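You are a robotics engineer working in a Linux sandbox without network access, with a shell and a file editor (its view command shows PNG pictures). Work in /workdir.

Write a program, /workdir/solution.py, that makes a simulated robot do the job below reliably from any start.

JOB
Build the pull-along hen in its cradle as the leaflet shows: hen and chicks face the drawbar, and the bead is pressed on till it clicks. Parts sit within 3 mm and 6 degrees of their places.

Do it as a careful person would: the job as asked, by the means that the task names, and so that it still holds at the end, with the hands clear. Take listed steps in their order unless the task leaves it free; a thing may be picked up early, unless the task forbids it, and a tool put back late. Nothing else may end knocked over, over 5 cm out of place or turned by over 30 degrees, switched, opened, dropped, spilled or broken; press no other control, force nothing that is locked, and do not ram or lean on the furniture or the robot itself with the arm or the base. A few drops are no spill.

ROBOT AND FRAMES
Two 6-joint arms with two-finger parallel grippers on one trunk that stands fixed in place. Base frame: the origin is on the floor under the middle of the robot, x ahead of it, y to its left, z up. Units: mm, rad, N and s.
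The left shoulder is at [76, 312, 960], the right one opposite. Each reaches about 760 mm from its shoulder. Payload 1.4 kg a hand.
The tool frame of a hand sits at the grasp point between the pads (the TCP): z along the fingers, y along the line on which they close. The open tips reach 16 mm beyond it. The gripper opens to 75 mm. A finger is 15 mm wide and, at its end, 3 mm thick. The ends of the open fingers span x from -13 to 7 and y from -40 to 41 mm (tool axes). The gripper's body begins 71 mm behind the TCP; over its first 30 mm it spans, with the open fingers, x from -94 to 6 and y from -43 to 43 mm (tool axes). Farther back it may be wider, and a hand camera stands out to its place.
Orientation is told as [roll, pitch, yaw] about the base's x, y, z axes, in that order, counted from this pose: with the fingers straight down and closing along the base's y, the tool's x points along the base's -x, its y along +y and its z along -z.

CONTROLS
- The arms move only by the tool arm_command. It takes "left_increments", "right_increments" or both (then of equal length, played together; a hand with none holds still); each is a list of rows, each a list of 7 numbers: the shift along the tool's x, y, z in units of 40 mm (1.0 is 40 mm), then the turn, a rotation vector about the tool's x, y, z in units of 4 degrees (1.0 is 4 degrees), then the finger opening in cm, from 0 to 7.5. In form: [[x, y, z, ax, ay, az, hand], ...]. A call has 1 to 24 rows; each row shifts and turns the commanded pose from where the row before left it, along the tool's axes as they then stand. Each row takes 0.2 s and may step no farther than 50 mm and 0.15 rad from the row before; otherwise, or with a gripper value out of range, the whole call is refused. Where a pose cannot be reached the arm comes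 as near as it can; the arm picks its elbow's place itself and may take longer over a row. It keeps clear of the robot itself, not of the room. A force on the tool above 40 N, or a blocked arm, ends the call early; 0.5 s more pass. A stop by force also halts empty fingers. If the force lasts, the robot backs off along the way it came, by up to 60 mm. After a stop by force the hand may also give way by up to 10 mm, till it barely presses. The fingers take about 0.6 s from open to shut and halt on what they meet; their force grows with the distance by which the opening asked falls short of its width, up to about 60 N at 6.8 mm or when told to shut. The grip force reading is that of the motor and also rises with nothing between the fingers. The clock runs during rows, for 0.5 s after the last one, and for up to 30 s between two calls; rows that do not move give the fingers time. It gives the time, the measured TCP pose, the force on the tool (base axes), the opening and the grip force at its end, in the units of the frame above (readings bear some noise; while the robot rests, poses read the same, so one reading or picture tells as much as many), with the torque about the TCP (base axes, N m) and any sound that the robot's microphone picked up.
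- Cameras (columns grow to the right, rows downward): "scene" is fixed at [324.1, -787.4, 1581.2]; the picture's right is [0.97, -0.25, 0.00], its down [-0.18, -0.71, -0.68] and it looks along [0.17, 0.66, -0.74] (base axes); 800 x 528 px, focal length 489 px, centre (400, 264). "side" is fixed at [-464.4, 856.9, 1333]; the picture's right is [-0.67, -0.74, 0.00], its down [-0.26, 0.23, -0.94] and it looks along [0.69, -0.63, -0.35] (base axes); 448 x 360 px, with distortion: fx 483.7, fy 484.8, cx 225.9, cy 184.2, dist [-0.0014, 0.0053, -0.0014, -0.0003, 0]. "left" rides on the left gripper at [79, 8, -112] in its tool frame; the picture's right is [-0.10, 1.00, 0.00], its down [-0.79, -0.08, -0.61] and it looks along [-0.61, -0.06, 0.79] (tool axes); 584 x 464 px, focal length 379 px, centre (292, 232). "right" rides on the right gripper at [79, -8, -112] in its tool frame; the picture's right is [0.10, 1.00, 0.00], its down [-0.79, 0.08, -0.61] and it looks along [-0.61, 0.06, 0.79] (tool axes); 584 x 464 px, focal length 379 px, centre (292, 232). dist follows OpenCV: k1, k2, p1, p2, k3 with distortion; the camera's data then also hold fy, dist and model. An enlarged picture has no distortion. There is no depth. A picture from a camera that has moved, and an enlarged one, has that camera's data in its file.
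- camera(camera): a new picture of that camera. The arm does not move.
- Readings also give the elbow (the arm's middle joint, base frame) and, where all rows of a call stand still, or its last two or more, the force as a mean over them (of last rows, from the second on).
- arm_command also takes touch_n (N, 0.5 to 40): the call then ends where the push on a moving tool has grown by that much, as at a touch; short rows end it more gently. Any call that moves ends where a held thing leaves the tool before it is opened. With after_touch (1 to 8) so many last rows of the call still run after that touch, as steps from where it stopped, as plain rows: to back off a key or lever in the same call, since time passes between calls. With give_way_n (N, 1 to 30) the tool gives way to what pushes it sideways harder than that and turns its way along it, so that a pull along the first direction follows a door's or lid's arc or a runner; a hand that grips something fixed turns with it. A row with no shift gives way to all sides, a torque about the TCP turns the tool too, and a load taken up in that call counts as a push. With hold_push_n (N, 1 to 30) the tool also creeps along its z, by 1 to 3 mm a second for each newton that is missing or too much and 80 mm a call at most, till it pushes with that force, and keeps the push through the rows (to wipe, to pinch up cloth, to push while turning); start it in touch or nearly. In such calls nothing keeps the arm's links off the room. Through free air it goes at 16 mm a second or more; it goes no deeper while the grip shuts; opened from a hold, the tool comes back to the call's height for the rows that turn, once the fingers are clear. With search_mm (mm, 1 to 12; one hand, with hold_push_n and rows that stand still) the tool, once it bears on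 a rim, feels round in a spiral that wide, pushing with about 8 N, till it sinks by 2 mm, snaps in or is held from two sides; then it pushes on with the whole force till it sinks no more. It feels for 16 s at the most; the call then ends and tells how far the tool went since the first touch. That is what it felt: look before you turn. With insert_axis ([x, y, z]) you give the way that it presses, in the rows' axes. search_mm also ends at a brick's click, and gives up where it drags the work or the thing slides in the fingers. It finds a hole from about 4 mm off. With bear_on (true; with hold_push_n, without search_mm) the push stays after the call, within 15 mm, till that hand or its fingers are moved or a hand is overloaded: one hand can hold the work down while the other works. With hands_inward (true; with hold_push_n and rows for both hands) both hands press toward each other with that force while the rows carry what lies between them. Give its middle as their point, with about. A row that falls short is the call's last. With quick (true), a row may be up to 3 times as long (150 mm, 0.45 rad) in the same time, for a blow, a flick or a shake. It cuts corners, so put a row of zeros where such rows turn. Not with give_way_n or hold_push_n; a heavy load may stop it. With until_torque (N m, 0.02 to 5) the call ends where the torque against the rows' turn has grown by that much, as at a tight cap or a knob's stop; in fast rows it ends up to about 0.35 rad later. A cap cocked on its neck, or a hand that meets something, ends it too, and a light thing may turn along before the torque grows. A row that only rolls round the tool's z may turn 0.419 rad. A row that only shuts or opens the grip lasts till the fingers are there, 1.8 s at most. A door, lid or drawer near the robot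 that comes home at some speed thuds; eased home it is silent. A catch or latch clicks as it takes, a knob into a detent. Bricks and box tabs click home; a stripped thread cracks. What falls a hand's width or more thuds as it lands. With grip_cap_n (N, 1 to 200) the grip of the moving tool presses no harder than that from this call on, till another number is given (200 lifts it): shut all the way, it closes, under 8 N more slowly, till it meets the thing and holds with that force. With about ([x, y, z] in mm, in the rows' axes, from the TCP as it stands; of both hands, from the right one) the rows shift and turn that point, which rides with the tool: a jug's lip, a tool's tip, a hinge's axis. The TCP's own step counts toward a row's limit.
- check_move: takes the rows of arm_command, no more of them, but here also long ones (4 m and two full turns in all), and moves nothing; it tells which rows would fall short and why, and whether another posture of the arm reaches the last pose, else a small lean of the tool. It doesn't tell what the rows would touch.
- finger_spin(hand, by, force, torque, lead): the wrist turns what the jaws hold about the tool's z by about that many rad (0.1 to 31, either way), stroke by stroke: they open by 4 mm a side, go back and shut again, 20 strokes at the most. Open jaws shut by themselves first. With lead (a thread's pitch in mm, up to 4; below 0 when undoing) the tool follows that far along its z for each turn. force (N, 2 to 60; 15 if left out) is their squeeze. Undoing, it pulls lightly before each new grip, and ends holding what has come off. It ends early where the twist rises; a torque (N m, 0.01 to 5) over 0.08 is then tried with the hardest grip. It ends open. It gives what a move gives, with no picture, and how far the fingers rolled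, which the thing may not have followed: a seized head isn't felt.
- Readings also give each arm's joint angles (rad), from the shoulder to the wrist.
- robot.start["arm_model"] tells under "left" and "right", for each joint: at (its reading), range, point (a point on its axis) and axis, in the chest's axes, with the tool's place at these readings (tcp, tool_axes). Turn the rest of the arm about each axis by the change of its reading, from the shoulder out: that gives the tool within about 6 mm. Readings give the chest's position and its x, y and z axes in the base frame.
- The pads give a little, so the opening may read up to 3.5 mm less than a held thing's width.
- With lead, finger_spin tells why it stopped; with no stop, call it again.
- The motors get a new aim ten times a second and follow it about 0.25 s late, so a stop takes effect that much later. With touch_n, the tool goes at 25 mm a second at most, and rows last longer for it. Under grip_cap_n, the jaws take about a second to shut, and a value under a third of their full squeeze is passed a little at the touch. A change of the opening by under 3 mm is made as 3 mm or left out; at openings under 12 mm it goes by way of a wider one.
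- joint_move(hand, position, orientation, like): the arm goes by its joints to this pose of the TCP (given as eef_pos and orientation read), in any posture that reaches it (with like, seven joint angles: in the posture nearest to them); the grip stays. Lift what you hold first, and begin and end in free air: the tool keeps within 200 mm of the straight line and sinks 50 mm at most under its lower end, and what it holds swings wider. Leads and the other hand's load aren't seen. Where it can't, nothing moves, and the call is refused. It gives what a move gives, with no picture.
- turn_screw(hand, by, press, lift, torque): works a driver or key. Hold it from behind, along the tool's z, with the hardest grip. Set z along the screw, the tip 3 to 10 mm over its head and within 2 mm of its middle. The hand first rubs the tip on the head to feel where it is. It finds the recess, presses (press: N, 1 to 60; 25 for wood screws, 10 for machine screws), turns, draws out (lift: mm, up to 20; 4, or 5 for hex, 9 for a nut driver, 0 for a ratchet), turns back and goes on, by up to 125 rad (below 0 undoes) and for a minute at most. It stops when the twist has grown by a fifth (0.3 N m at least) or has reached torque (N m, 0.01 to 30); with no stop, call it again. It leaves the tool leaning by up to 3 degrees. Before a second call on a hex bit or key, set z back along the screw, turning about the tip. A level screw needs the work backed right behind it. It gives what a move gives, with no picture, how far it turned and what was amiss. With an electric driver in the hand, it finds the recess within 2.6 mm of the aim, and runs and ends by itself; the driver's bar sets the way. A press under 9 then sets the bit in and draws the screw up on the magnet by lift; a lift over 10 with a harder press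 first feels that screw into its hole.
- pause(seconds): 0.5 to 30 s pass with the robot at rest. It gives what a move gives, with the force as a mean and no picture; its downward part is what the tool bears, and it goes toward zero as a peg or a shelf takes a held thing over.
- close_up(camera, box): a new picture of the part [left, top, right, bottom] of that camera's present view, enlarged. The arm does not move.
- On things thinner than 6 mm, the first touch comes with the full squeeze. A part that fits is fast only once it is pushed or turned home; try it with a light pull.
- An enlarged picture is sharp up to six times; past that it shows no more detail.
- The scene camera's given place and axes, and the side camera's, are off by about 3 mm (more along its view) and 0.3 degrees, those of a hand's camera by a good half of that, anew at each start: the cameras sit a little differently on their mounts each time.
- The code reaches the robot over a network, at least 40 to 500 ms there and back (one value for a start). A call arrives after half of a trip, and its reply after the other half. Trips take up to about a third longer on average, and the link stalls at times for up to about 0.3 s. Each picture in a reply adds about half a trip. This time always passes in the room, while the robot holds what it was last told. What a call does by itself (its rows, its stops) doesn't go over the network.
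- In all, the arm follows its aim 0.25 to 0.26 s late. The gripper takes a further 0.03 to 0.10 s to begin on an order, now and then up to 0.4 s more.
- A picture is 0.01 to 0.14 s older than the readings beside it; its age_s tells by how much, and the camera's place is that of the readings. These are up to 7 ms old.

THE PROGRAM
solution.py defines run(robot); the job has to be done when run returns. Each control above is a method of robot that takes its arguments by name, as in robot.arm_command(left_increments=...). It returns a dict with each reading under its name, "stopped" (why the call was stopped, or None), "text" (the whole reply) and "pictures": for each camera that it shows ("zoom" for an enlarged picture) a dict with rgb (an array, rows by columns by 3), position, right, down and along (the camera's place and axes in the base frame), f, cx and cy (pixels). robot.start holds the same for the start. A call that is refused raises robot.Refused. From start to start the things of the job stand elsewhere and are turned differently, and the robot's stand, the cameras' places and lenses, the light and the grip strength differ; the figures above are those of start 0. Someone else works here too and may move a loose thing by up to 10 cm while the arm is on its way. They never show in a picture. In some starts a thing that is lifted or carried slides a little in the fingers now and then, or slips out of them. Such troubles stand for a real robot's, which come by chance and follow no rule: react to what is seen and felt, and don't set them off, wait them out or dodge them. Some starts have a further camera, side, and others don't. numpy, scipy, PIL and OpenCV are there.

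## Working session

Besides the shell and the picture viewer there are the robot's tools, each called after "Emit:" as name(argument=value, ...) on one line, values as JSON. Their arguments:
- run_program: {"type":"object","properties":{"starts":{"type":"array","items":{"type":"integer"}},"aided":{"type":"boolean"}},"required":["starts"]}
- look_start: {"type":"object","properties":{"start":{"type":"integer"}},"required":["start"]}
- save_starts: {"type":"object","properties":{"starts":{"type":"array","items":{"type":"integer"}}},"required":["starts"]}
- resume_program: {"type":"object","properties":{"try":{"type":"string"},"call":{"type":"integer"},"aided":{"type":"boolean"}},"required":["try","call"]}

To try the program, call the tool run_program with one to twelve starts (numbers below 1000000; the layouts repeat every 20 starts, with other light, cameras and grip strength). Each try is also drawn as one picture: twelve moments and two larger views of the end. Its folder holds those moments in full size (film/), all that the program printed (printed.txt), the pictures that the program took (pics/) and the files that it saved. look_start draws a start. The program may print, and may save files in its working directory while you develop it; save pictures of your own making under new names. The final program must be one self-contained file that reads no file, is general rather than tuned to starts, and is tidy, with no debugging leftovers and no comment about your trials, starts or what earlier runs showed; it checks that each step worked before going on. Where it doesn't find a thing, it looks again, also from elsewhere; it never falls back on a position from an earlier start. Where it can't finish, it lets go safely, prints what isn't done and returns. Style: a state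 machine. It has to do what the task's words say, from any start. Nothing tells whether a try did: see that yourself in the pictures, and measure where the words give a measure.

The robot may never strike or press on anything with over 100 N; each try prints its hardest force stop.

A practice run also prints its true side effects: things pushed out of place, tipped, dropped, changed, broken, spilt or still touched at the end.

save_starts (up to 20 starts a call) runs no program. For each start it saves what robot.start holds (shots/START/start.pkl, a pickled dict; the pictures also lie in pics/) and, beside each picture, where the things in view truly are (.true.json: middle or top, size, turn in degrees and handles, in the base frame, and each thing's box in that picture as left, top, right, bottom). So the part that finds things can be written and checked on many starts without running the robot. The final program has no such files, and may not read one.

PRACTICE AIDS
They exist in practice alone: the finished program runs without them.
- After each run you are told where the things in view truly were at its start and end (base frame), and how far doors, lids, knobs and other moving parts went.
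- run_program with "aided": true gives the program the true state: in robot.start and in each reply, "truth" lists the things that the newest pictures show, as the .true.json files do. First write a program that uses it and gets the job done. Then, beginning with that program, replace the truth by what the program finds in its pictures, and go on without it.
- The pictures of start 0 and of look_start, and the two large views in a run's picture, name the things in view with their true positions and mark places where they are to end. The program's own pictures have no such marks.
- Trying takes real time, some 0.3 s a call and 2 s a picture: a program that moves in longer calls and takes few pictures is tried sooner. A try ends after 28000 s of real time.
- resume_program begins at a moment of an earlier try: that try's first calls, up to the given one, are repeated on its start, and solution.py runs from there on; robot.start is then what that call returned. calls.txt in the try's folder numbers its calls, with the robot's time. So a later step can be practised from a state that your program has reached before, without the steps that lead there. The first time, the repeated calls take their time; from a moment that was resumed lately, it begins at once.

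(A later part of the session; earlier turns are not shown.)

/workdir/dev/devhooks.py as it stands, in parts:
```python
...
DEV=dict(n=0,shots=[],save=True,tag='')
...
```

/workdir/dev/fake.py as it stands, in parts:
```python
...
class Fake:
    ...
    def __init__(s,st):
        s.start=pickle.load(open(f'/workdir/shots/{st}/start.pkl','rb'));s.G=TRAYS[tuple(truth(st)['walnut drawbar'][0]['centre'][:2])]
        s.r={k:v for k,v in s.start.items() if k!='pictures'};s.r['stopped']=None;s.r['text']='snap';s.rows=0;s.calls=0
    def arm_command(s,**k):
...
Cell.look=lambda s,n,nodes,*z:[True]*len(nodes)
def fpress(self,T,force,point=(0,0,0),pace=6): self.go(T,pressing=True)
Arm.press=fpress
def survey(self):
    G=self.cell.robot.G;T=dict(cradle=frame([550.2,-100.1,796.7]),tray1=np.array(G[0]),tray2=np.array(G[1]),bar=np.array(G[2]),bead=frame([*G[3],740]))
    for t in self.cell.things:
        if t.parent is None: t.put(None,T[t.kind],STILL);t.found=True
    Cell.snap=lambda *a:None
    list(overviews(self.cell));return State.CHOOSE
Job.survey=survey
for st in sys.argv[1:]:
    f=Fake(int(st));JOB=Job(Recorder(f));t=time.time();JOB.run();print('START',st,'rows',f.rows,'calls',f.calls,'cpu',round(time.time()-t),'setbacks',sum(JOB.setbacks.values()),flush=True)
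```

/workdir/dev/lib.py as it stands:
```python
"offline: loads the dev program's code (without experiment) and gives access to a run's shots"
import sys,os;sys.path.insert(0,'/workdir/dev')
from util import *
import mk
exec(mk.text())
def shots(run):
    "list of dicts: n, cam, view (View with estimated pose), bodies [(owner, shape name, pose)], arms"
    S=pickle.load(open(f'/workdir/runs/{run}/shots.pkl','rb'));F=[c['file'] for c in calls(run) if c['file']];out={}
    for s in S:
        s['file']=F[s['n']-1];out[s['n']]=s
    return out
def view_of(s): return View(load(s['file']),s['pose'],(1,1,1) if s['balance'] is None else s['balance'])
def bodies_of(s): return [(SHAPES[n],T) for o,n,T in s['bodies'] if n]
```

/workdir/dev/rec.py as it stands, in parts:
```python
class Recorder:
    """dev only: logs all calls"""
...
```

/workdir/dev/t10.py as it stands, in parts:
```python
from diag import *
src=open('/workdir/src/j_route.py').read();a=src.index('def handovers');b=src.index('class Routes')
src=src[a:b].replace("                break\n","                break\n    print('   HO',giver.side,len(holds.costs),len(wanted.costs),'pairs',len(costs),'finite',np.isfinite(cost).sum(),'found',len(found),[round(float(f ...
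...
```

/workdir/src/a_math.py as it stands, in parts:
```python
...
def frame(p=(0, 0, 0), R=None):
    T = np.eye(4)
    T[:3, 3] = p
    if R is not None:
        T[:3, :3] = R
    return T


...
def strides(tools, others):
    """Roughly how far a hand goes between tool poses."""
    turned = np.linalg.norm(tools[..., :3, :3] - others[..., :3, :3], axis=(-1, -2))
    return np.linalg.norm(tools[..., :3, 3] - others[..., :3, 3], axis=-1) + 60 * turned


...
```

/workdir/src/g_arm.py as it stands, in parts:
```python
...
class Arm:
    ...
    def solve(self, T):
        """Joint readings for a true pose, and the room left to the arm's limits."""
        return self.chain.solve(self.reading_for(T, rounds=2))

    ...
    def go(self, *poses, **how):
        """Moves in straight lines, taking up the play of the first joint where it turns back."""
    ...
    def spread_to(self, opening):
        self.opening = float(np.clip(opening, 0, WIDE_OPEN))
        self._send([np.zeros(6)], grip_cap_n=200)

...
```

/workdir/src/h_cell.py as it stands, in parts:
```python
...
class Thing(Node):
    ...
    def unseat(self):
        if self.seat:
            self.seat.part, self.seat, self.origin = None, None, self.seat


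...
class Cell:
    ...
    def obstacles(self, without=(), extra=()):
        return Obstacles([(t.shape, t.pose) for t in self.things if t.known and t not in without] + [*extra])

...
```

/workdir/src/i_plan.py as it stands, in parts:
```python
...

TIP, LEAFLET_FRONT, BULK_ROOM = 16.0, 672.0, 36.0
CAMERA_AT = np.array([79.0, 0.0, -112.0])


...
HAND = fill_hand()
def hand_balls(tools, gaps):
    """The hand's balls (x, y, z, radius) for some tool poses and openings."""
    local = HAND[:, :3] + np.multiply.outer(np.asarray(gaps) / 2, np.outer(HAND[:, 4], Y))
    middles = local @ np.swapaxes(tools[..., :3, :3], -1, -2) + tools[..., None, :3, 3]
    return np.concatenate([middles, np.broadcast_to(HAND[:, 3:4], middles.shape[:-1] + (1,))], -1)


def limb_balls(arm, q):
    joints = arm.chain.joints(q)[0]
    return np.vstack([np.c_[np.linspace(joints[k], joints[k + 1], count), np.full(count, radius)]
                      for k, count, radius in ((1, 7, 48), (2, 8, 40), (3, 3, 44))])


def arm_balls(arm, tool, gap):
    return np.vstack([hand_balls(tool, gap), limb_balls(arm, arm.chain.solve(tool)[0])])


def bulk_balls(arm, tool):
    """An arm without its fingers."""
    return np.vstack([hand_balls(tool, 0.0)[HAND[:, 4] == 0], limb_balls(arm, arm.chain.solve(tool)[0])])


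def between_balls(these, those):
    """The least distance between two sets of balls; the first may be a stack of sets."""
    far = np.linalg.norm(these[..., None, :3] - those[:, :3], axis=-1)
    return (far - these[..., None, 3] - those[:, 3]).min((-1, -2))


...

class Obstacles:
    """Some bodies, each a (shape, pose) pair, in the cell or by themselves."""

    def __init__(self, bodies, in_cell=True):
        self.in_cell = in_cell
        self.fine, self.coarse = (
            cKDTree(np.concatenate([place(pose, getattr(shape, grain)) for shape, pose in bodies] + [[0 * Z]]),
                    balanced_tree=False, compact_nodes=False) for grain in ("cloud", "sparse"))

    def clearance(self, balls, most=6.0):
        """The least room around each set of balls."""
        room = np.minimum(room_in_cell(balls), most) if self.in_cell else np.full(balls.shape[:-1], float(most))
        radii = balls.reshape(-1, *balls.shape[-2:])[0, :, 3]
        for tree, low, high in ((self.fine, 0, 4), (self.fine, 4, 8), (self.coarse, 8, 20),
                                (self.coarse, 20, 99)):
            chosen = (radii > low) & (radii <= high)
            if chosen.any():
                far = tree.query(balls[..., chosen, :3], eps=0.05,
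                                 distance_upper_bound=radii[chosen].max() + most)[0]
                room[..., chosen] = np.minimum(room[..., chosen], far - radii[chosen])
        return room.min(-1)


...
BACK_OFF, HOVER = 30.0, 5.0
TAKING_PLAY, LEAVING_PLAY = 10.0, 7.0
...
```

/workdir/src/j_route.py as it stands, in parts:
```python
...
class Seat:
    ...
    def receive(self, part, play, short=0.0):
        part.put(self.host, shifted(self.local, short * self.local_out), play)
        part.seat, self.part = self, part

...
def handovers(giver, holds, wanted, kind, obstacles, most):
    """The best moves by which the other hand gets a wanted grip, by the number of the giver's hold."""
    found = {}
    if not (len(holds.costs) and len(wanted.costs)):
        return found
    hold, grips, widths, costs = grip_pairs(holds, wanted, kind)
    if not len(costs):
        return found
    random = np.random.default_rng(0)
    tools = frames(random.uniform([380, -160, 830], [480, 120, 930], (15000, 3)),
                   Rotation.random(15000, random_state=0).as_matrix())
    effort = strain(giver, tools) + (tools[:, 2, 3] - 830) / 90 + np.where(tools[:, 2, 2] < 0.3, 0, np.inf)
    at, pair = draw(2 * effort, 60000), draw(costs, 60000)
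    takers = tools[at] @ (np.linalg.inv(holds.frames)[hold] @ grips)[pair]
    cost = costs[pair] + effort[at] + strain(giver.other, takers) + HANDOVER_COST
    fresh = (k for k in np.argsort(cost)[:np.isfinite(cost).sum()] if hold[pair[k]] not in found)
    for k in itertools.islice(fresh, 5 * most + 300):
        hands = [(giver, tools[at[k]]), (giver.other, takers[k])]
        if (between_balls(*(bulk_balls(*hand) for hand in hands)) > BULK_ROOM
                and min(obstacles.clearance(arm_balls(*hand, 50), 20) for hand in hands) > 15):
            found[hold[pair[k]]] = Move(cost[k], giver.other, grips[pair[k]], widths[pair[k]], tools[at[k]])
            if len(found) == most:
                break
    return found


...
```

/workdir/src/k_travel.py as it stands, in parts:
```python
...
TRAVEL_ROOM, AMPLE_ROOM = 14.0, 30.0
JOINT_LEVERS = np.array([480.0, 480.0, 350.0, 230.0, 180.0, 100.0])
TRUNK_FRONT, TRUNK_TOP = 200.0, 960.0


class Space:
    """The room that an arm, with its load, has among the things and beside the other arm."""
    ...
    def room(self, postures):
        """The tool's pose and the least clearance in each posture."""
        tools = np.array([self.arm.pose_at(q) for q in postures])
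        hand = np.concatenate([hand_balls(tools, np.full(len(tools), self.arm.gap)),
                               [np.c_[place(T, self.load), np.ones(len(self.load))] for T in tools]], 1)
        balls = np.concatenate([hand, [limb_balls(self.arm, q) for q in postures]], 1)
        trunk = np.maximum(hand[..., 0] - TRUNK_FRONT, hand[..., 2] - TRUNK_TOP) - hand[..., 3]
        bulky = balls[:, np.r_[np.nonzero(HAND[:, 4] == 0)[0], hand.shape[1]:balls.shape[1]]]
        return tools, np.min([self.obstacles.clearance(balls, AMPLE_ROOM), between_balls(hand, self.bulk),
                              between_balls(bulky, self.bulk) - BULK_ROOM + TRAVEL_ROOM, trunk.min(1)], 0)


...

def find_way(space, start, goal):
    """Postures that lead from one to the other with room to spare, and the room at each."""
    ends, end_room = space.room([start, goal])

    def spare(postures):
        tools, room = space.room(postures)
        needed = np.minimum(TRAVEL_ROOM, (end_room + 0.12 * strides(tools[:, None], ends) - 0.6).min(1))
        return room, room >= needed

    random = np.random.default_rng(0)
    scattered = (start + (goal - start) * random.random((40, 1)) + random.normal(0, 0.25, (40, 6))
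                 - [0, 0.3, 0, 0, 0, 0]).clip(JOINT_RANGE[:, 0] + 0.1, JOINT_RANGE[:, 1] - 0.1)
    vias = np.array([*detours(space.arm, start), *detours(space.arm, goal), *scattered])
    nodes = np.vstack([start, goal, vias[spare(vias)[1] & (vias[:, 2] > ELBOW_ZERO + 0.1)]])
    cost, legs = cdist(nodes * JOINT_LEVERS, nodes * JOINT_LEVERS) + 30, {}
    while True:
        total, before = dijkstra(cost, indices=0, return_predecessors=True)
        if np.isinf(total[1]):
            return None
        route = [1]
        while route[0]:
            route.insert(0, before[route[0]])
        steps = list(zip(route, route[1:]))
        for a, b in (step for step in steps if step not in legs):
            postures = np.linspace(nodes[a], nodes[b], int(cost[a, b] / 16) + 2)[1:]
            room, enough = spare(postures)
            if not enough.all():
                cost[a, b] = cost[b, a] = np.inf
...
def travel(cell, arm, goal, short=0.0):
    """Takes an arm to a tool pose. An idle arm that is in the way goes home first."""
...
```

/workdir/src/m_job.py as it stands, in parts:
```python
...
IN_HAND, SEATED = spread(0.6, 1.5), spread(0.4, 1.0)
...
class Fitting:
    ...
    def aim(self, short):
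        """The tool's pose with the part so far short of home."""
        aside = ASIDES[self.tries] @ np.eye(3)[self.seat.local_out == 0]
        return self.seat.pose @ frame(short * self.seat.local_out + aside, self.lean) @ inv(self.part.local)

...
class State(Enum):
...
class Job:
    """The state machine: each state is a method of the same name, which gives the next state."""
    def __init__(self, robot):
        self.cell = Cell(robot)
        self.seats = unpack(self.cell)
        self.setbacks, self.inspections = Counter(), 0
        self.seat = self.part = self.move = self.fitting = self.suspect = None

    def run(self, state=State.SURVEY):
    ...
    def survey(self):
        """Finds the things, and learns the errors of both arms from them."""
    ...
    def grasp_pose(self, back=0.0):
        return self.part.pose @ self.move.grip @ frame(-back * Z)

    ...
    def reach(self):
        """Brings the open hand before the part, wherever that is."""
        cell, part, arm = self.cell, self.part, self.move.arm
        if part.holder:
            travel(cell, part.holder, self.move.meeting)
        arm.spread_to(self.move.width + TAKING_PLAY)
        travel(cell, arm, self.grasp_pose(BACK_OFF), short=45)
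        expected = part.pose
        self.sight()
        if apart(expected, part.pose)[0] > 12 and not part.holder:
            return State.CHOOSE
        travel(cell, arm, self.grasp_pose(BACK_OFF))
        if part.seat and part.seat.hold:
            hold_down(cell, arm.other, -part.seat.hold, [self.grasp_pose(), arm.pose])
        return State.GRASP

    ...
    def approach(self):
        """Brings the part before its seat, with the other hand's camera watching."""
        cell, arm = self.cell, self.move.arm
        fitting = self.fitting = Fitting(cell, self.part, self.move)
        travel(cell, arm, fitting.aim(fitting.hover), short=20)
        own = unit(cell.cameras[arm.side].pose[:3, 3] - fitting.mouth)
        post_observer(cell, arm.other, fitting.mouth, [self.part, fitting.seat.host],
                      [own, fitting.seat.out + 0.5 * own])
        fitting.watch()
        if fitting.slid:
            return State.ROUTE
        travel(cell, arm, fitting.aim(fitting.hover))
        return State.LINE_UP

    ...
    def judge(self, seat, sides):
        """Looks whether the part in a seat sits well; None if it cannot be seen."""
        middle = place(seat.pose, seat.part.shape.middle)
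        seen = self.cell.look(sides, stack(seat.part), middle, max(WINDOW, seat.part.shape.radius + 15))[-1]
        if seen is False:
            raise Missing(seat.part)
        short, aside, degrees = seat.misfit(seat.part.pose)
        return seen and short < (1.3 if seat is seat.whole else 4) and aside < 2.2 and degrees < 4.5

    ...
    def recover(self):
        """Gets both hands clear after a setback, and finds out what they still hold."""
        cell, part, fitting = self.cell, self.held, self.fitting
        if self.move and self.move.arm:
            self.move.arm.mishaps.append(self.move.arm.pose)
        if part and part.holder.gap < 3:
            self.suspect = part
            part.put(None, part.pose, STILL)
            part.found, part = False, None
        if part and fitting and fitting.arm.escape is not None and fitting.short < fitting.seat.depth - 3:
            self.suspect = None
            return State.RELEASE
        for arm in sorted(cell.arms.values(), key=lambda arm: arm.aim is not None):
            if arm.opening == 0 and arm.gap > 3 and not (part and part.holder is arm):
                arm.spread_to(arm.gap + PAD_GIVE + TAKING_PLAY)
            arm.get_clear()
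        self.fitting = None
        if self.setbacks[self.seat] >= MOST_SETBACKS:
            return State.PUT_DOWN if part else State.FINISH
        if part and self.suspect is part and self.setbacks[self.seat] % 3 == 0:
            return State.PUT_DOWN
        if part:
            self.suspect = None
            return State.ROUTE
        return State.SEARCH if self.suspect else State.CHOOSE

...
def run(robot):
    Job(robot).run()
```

```bash
cd /workdir/dev && sed -i 's/G=self.cell.robot.G;/G=self.cell.robot.robot.G;/' fake.py && python3 fake.py 3 > /tmp/f3.txt 2>&1; grep -v "^==\|^    #\|watch\|advance\|in hand" /tmp/f3.txt | cut -c1-150
```

```text
   -> rear right wheel left cost 10.0 grip w 56.0 dir [ 0.2  -0.07 -0.98]
   -> rear right wheel left cost 9.3 put front left wheel PERCH [  0.   0.   0. -12.   0.   0.]
   judge front left wheel True [0. 0. 0. 0. 0. 0.]
   -> rear right wheel right cost 3.6 grip w 56.0 dir [ 0.45  0.19 -0.87]
   -> rear right wheel right cost 2.3 put rear right wheel [  0.   0.   0. -12.   0.   0.]
   judge rear right wheel True [0. 0. 0. 0. 0. 0.]
   -> rear left wheel left cost 2.6 grip w 56.0 dir [ 0.82 -0.28 -0.5 ]
   -> rear left wheel left cost 1.4 put rear left wheel [  0.   0.   0. -60.   0.   0.]
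   judge rear left wheel True [0. 0. 0. 0. 0. 0.]
   -> front right wheel left cost 8.7 grip w 56.0 dir [ 0.63 -0.22 -0.74]
   -> front right wheel left cost 6.5 put front right wheel [0. 0. 0. 0. 0. 0.]
   judge front right wheel True [0. 0. 0. 0. 0. 0.]
   -> front left wheel left cost 1.4 grip w 56.0 dir [ 0.52 -0.18 -0.84]
   -> front left wheel left cost 0.4 put front left wheel [0. 0. 0. 0. 0. 0.]
   judge front left wheel True [0. 0. 0. 0. 0. 0.]
   -> rear right linchpin right cost 6.9 grip w 13.0 dir [ 0.45  0.59 -0.67]
   -> rear right linchpin right cost 5.2 put rear right linchpin [  0.   0.   8.   0.   0. -72.]
   judge rear right linchpin False [0.  0.  7.2 0.  0.  0. ]
   -> rear left linchpin right cost 2.9 grip w 13.0 dir [ 0.52  0.69 -0.5 ]
   -> rear left linchpin right cost 0.9 put rear left linchpin [  0.   0.   0.   0.   0. -72.]
   judge rear left linchpin True [0. 0. 0. 0. 0. 0.]
   -> front right linchpin left cost 6.2 grip w 13.0 dir [ 0.67  0.06 -0.74]
   -> front right linchpin left cost 4.8 put front right linchpin [  0.   0.   8.   0.   0. -24.]
   judge front right linchpin False [0.  0.  7.2 0.  0.  0. ]
   -> front left linchpin left cost 2.0 grip w 13.0 dir [ 0.41  0.04 -0.91]
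   -> front left linchpin left cost 0.7 put front left linchpin [  0.   0.   0.   0.   0. -24.]
   judge front left linchpin True [0. 0. 0. 0. 0. 0.]
   -> drawbar left cost 4.3 grip w 25.2 dir [ 0.18 -0.31 -0.93]
   -> drawbar left cost 0.8 put drawbar [0. 0. 0. 0. 0. 0.]
   judge drawbar True [0. 0. 0. 0. 0. 0.]
   -> bead left cost 2.5 grip w 22.4 dir [ 0.33 -0.15 -0.93]
   -> bead left cost 1.1 put bead [0. 0. 0. 0. 0. 0.]
   judge bead False [0. 0. 6. 0. 0. 0.]
   -> hen right cost 3.5 grip w 33.0 dir [ 0.68 -0.18 -0.71]
   -> hen right cost 0.5 put hen [0. 0. 0. 0. 0. 0.]
   judge hen True [0. 0. 0. 0. 0. 0.]
   -> right wing right cost 16.8 grip w 10.0 dir [-0. -0. -1.]
   -> right wing left cost 15.4 grip w 34.1 dir [-0.19 -0.95 -0.26] MEET
REACH: the left arm has no clear way
   -> right wing left cost 15.4 grip w 34.1 dir [ 0.62 -0.42 -0.66] MEET
REACH: the left arm has no clear way
   -> right wing left cost 15.4 grip w 34.1 dir [ 0.62 -0.42 -0.66] MEET
REACH: the left arm has no clear way
   -> right wing left cost 15.4 grip w 34.1 dir [ 0.62 -0.42 -0.66] MEET
REACH: the left arm has no clear way
   -> right wing left cost 15.4 grip w 34.1 dir [ 0.62 -0.42 -0.66] MEET
REACH: the left arm has no clear way
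   -> right wing left cost 15.4 grip w 34.1 dir [ 0.62 -0.42 -0.66] MEET
REACH: the left arm has no clear way
   -> right wing left cost 15.4 grip w 34.1 dir [ 0.62 -0.42 -0.66] MEET
REACH: the left arm has no clear way
   -> right wing left cost 15.4 grip w 34.1 dir [ 0.62 -0.42 -0.66] MEET
REACH: the left arm has no clear way
Not done: right wing, left wing, blue feather, orange feather, teal feather, comb, first chick, second chick, third chick
START 3 rows 1775 calls 392 cpu 138 setbacks 8
```

```bash
cd /workdir && sed -i 's/return seen and short < (1.3 if seat is seat.whole else 4) and aside < 2.2 and degrees < 4.5/return seen and bool(short < (1.3 if seat is seat.whole else 4) and aside < 2.2 and degrees < 4.5)/' src/m_job.py && cd dev && python3 - <<'E'
s=open('fake.py').read()
s=s.replace("s.r['text']='snap'","s.r['text']=''")
s=s.replace("def fpress(self,T,force,point=(0,0,0),pace=6): self.go(T,pressing=True)","def fpress(self,T,force,point=(0,0,0),pace=6): self.go(T,pressing=True);self.heard+='snap' if JOB.fitting and JOB.fitting.short<.5 else ''")
s=s.replace("for st in sys.argv[1:]:\n    f=Fake(int(st));JOB=Job(Recorder(f));t=time.time();JOB.run()","""def skip(job,name):
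    survey(job)
    for s in job.seats:
        if s.name==name: return
        p=next(p for p in job.cell.things if p.kind==s.kind and p.seat not in job.seats);p.unseat();s.receive(p,SEATED);s.done=True
FROM=os.environ.get('FROM');DEV['until']=os.environ.get('UNTIL');DEV['stop']=int(os.environ.get('STOP',0))
for st in sys.argv[1:]:
    f=Fake(int(st));JOB=Job(Recorder(f));t=time.time()
    if FROM: skip(JOB,FROM)
    JOB.run(State.CHOOSE if FROM else State.SURVEY)""")
open('fake.py','w').write(s)
E
cat > t11.py <<'E'
import os,sys;os.environ.update(FROM='right wing',STOP='1');sys.argv=['',sys.argv[1]]
from fake import *
job=JOB;arm=job.move.arm;sp=Space(job.cell,arm)
for back in(0,15,30,45,75,120):
    T=job.grasp_pose(back);q,room=arm.solve(T);hb=hand_balls(T,arm.gap);lb=limb_balls(arm,q)
    print(back,round(room),q,sp.room([q])[1],sp.obstacles.clearance(hb,30),between_balls(hb,sp.bulk),between_balls(bulk_balls(arm,T),sp.bulk))
E
python3 t11.py 3 | tail -12
```

```text
   -> orange feather left cost 16.5 grip w 9.8 dir [0.08 0.3  0.95] MEET
== reach [orange feather] call 138 pic 0 cpu 59
REACH: the left arm has no clear way
== recover [orange feather] call 141 pic 0 cpu 62
Not done: orange feather, teal feather, comb, first chick, second chick, third chick
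START 3 rows 772 calls 141 cpu 61 setbacks 1
0 76 [ 0.91  0.64  2.18 -0.85  1.44 -1.3 ] [4.89] 4.889250649203239 85.5299048111496 120.02092419249294
15 74 [ 0.9   0.59  2.25 -0.86  1.43 -1.3 ] [4.9] 4.900852463309715 96.38727523155652 134.8991153167005
30 73 [ 0.9   0.54  2.31 -0.87  1.43 -1.3 ] [4.94] 4.942189866441496 107.04370552026015 149.79849203598008
45 72 [ 0.89  0.48  2.37 -0.88  1.42 -1.3 ] [12.87] 12.871577573379378 118.30884195555046 164.7139827236036
75 63 [ 0.88  0.37  2.48 -0.88  1.41 -1.31] [2.59] 30.0 140.6998216706279 194.57998592173064
120 46 [ 0.85  0.19  2.64 -0.85  1.38 -1.32] [-14.79] 30.0 178.24434917652366 239.43652908091747
```

```bash
cd /workdir && python3 - <<'E'
s=open('src/k_travel.py').read()
s=s.replace("TRUNK_FRONT, TRUNK_TOP = 200.0, 960.0\n","")
s=s.replace("""        trunk = np.maximum(hand[..., 0] - TRUNK_FRONT, hand[..., 2] - TRUNK_TOP) - hand[..., 3]
""","")
s=s.replace("""between_balls(bulky, self.bulk) - BULK_ROOM + TRAVEL_ROOM, trunk.min(1)], 0)""","""between_balls(bulky, self.bulk) - BULK_ROOM + TRAVEL_ROOM, room_at_trunk(hand)], 0)""")
s=s.replace("def find_way(space, start, goal):","def find_way(space, start, goal, thrift=1.0):")
s=s.replace("""        needed = np.minimum(TRAVEL_ROOM, (end_room + 0.12 * strides(tools[:, None], ends) - 0.6).min(1))
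""","""        needed = np.minimum(TRAVEL_ROOM / thrift, (end_room + 0.12 / thrift * strides(tools[:, None], ends) - 0.6).min(1))
""")
s=s.replace("""    random = np.random.default_rng(0)
    scattered =""","""    random = np.random.default_rng(int(thrift))
    scattered =""")
s=s.replace("""        if np.isinf(total[1]):
            return None
""","""        if np.isinf(total[1]):
            return find_way(space, start, goal, thrift + 1) if thrift < 2 else None
""")
open('src/k_travel.py','w').write(s)
s=open('src/i_plan.py').read()
s=s.replace("TIP, LEAFLET_FRONT, BULK_ROOM = 16.0, 672.0, 36.0\n","TIP, LEAFLET_FRONT, BULK_ROOM = 16.0, 672.0, 36.0\nTRUNK_FRONT, TRUNK_TOP = 160.0, 960.0\n")
s=s.replace('''class Obstacles:''','''def room_at_trunk(balls):
    return (np.maximum(balls[..., 0] - TRUNK_FRONT, balls[..., 2] - TRUNK_TOP) - balls[..., 3]).min(-1)


class Obstacles:''')
open('src/i_plan.py','w').write(s)
s=open('src/j_route.py').read()
s=s.replace("""        if (between_balls(*(bulk_balls(*hand) for hand in hands)) > BULK_ROOM
                and min(obstacles.clearance(arm_balls(*hand, 50), 20) for hand in hands) > 15):
""","""        if between_balls(*(bulk_balls(*hand) for hand in hands)) > BULK_ROOM and all(
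                obstacles.clearance(balls, 20) > 15 and room_at_trunk(balls[:len(HAND)]) > 15
                for balls in (arm_balls(arm, T @ frame(-back * Z), 50) for arm, T in hands for back in (0, 70))):
""")
open('src/j_route.py','w').write(s)
s=open('src/m_job.py').read()
s=s.replace("self.seat = self.part = self.move = self.fitting = self.suspect = None","self.seat = self.part = self.move = self.fitting = self.suspect = self.attempt = None")
s=s.replace("""        arm.spread_to(self.move.width + TAKING_PLAY)
        travel(cell, arm, self.grasp_pose(BACK_OFF), short=45)""","""        self.attempt = arm, self.grasp_pose()
        arm.spread_to(self.move.width + TAKING_PLAY)
        travel(cell, arm, self.grasp_pose(BACK_OFF), short=45)""")
s=s.replace("""        travel(cell, arm, fitting.aim(fitting.hover), short=20)
""","""        self.attempt = arm, fitting.aim(fitting.stop)
        travel(cell, arm, fitting.aim(fitting.hover), short=20)
""")
s=s.replace("""        if self.move and self.move.arm:
            self.move.arm.mishaps.append(self.move.arm.pose)
""","""        if self.attempt:
            self.attempt[0].mishaps.append(self.attempt[1])
""")
open('src/m_job.py','w').write(s)
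E
cd dev; python3 fake.py 3 > /tmp/f3.txt 2>&1; grep -v "^==\|^    #\|watch\|advance\|in hand" /tmp/f3.txt | cut -c1-150 | tail -n +15
```

```text
   judge front left wheel True [0. 0. 0. 0. 0. 0.]
   -> rear right linchpin right cost 6.9 grip w 13.0 dir [ 0.45  0.59 -0.67]
   -> rear right linchpin right cost 5.2 put rear right linchpin [  0.   0.   8.   0.   0. -72.]
   judge rear right linchpin False [0.  0.  7.2 0.  0.  0. ]
   judge rear right linchpin True [0. 0. 0. 0. 0. 0.]
   -> rear left linchpin right cost 2.9 grip w 13.0 dir [ 0.52  0.69 -0.5 ]
   -> rear left linchpin right cost 0.9 put rear left linchpin [  0.   0.   0.   0.   0. -72.]
   judge rear left linchpin True [0. 0. 0. 0. 0. 0.]
   -> front right linchpin left cost 6.2 grip w 13.0 dir [ 0.67  0.06 -0.74]
   -> front right linchpin left cost 4.8 put front right linchpin [  0.   0.   8.   0.   0. -24.]
   judge front right linchpin False [0.  0.  7.2 0.  0.  0. ]
   judge front right linchpin True [0. 0. 0. 0. 0. 0.]
   -> front left linchpin left cost 2.0 grip w 13.0 dir [ 0.41  0.04 -0.91]
   -> front left linchpin left cost 0.7 put front left linchpin [  0.   0.   0.   0.   0. -24.]
   judge front left linchpin True [0. 0. 0. 0. 0. 0.]
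   -> drawbar left cost 4.3 grip w 25.2 dir [ 0.18 -0.31 -0.93]
   -> drawbar left cost 0.8 put drawbar [0. 0. 0. 0. 0. 0.]
   judge drawbar True [0. 0. 0. 0. 0. 0.]
   -> bead left cost 2.5 grip w 22.4 dir [ 0.33 -0.15 -0.93]
   -> bead left cost 1.1 put bead [0. 0. 0. 0. 0. 0.]
   judge bead True [0. 0. 0. 0. 0. 0.]
   -> hen right cost 3.5 grip w 33.0 dir [ 0.68 -0.18 -0.71]
   -> hen right cost 0.5 put hen [0. 0. 0. 0. 0. 0.]
   judge hen True [0. 0. 0. 0. 0. 0.]
   -> right wing right cost 16.3 grip w 10.0 dir [-0. -0. -1.]
   -> right wing left cost 14.9 grip w 34.1 dir [-0.19 -0.95 -0.26] MEET
   -> right wing left cost 6.1 put right wing [8. 0. 0. 0. 0. 0.]
   judge right wing False [9.1 0.  0.  0.  0.  0. ]
   judge right wing True [0. 0. 0. 0. 0. 0.]
   -> left wing right cost 14.0 grip w 10.0 dir [-0.14 -0.53 -0.84]
   -> left wing left cost 12.6 grip w 34.2 dir [ 0.97 -0.25 -0.  ] MEET
   -> left wing left cost 2.7 put left wing [0. 0. 0. 0. 0. 0.]
   judge left wing True [0. 0. 0. 0. 0. 0.]
   -> blue feather right cost 3.3 grip w 21.1 dir [ 0.76  0.42 -0.5 ]
   -> blue feather right cost 0.7 put blue feather [0. 0. 0. 0. 0. 0.]
   judge blue feather True [0. 0. 0. 0. 0. 0.]
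   -> orange feather right cost 18.1 grip w 21.2 dir [ 0.56  0.18 -0.81]
   -> orange feather left cost 16.7 grip w 9.8 dir [-0.23 -0.9  -0.36] MEET
   -> orange feather right cost 8.8 grip w 9.8 dir [ 0.13  0.99 -0.06] MEET
   -> orange feather right cost 1.2 put orange feather [0. 0. 0. 0. 0. 0.]
   judge orange feather True [0. 0. 0. 0. 0. 0.]
   -> teal feather right cost 20.2 grip w 21.1 dir [ 0.53 -0.14 -0.84]
   -> teal feather left cost 19.0 grip w 9.8 dir [0.13 0.48 0.87] MEET
   -> teal feather right cost 10.0 grip w 9.8 dir [ 0.79  0.5  -0.35] MEET
   -> teal feather right cost 3.3 put teal feather [0. 0. 0. 0. 0. 0.]
   judge teal feather True [0. 0. 0. 0. 0. 0.]
   -> comb right cost 6.2 grip w 38.1 dir [ 0.65 -0.17 -0.74]
   -> comb right cost 0.8 put comb [0. 0. 0. 0. 0. 0.]
   judge comb True [0. 0. 0. 0. 0. 0.]
   -> first chick right cost 1.0 grip w 14.2 dir [ 0.06  0.25 -0.97]
   -> first chick right cost 0.6 put first chick [0. 0. 0. 0. 0. 0.]
   judge first chick True [0. 0. 0. 0. 0. 0.]
   -> second chick right cost 0.9 grip w 14.2 dir [ 0.05  0.2  -0.98]
   -> second chick right cost 0.6 put second chick [0. 0. 0. 0. 0. 0.]
   judge second chick True [0. 0. 0. 0. 0. 0.]
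   -> third chick right cost 1.0 grip w 14.2 dir [ 0.04  0.15 -0.99]
   -> third chick right cost 0.6 put third chick [0. 0. 0. 0. 0. 0.]
   judge third chick True [0. 0. 0. 0. 0. 0.]
   judge front right wheel True [0. 0. 0. 0. 0. 0.]
   judge front left wheel True [0. 0. 0. 0. 0. 0.]
   judge front right linchpin True [0. 0. 0. 0. 0. 0.]
   judge front left linchpin True [0. 0. 0. 0. 0. 0.]
   judge drawbar True [0. 0. 0. 0. 0. 0.]
   judge bead True [0. 0. 0. 0. 0. 0.]
   judge hen True [0. 0. 0. 0. 0. 0.]
   judge right wing True [0. 0. 0. 0. 0. 0.]
   judge left wing True [0. 0. 0. 0. 0. 0.]
   judge blue feather True [0. 0. 0. 0. 0. 0.]
   judge orange feather True [0. 0. 0. 0. 0. 0.]
   judge teal feather True [0. 0. 0. 0. 0. 0.]
   judge comb True [0. 0. 0. 0. 0. 0.]
   judge rear right wheel True [0. 0. 0. 0. 0. 0.]
   judge rear left wheel True [0. 0. 0. 0. 0. 0.]
   judge rear right linchpin True [0. 0. 0. 0. 0. 0.]
   judge rear left linchpin True [0. 0. 0. 0. 0. 0.]
   judge first chick True [0. 0. 0. 0. 0. 0.]
   judge second chick True [0. 0. 0. 0. 0. 0.]
   judge third chick True [0. 0. 0. 0. 0. 0.]
The hen is built.
START 3 rows 3541 calls 711 cpu 191 setbacks 0
```

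```bash
cd /workdir && ls && wc -l src/* && cat dev/full.py && cat dev/b && cat dev/l && cat dev/base.py
```

```text
build.sh
dev
mont.py
params.pkl
pics
runs
shots
solution.py
src
start0
   105 src/a_math.py
    70 src/b_kin.py
   135 src/c_shape.py
   350 src/e_vision.py
    64 src/f_belief.py
   186 src/g_arm.py
   200 src/h_cell.py
   132 src/i_find.py
   273 src/i_plan.py
   324 src/j_route.py
   212 src/k_travel.py
    72 src/l_search.py
   482 src/m_job.py
  2605 total
DEV['stop']=1
run=devrun(lambda robot:Job(robot).run())
#!/bin/sh
cd /workdir && python3 dev/mk.py dev/base.py dev/$1.py
#!/bin/sh
grep -v -E '^    #|^== ' /workdir/runs/$1*/log.txt | sed -E "s/ +/ /g; s/\[ /[/g; s/ \]/]/g; s/stopped None \[\]//; s/'hold_push_n': //; s/([0-9]\.[0-9])[0-9]+/\1/g; s/-?0\.0?([] ])/0\1/g" | cut -c1-${2:-260}
def traced(name):
    f=getattr(Job,name)
    def g(self):
        t=time.process_time();DEV['tag']=self.cell.robot.tag=name+' '+(self.seat.name if self.seat else '')
        if name=='choose' and DEV.get('ck',1) and hasattr(self.cell.robot,'log'): checkpoint(self,next((s.name for s in self.seats if not s.done),'end'))
        print(f'== {name} [{self.seat.name if self.seat else ""}] call {DEV.get("base",0)+len(self.cell.robot.log)-1} pic {DEV["n"]} cpu {t:.0f}');r=f(self)
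        if name in('choose','route') and r in(State.REACH,State.APPROACH):
            m=self.move;print('   ->',self.seat.name,m.arm.side,f'cost {m.cost:.1f}',('put '+m.seat.name+('' if m.seat is m.seat.whole else ' PERCH')+' '+str(six(offset(np.eye(4),m.pose)))) if m.grip is None else f'grip w {m.width:.1f} dir {(self.part.pose@m.grip)[:3,2]}'+(' MEET' if m.meeting is not None else ''))
        if name=='grasp': print('   in hand',six(offset(self.move.grip,inv(self.part.local))),'gap',round(self.move.arm.gap,1),'width',round(self.move.width,1))
        if name=='survey': print('   found',[(t.kind,t.pose[:3,3].round(1).tolist(),round(yaw_of(t.pose),1)) if t.found else t.kind+' MISSING' for t in self.cell.things if t.parent is None])
        if DEV.get('until') and name=='choose' and self.seat and self.seat.name==DEV['until']: return State.DONE
        if DEV.get('stop') and name=='recover' and sum(self.setbacks.values())>=DEV['stop']: return State.DONE
        return r
    setattr(Job,name,g)
for s in State:
    if hasattr(Job,s.name.lower()): traced(s.name.lower())
def err6(seat,pose):
    rel=inv(seat.pose)@pose;return six(offset(np.eye(4),rel@inv(nearest_likeness(seat.kind,rel))))
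def chassis6(cell): return six(cell.belief.x[cell.chassis.index])
_watch=Fitting.watch
def watch(self):
    try: _watch(self)
    finally: print('   watch',err6(self.seat,self.part.pose),'hold',six(offset(self.planned_hold,self.part.local)),'ch',chassis6(self.cell)[[0,1,4]])
Fitting.watch=watch
_adv=Fitting.advance
def adv(self,step,force):
    r=_adv(self,step,force);a=self.arm;print(f'   advance F {force} ->',err6(self.seat,self.part.pose),'read',np.array(a.robot.log[-1][2][a.side+'_ft_force']));return r
Fitting.advance=adv
_judge=Job.judge
def judge(self,seat,sides):
    r=_judge(self,seat,sides);print('   judge',seat.name,r,err6(seat,seat.part.pose));return r
Job.judge=judge
_settle=Arm.settle
def settle(self,*a,**k):
    n=len(self.robot.log);r=_settle(self,*a,**k);print(f'    # settle {self.side} {len(self.robot.log)-n} calls miss {r:.1f}');return r
Arm.settle=settle
_vp=viewpoint
def viewpoint(*a):
    r=_vp(*a);print(f'    # viewpoint {a[1].side} {r[1]:.2f}');return r
_press=Arm.press
def press(self,T,force,point=(0,0,0),**k):
    _press(self,T,force,point,**k)
    if self.gap<3: print('   bear',self.side,round(np.linalg.norm(force),1),'miss',self.miss(T,point),'z',round(place(self.pose,point)[2],1),'dir',T[:3,2])
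Arm.press=press
```

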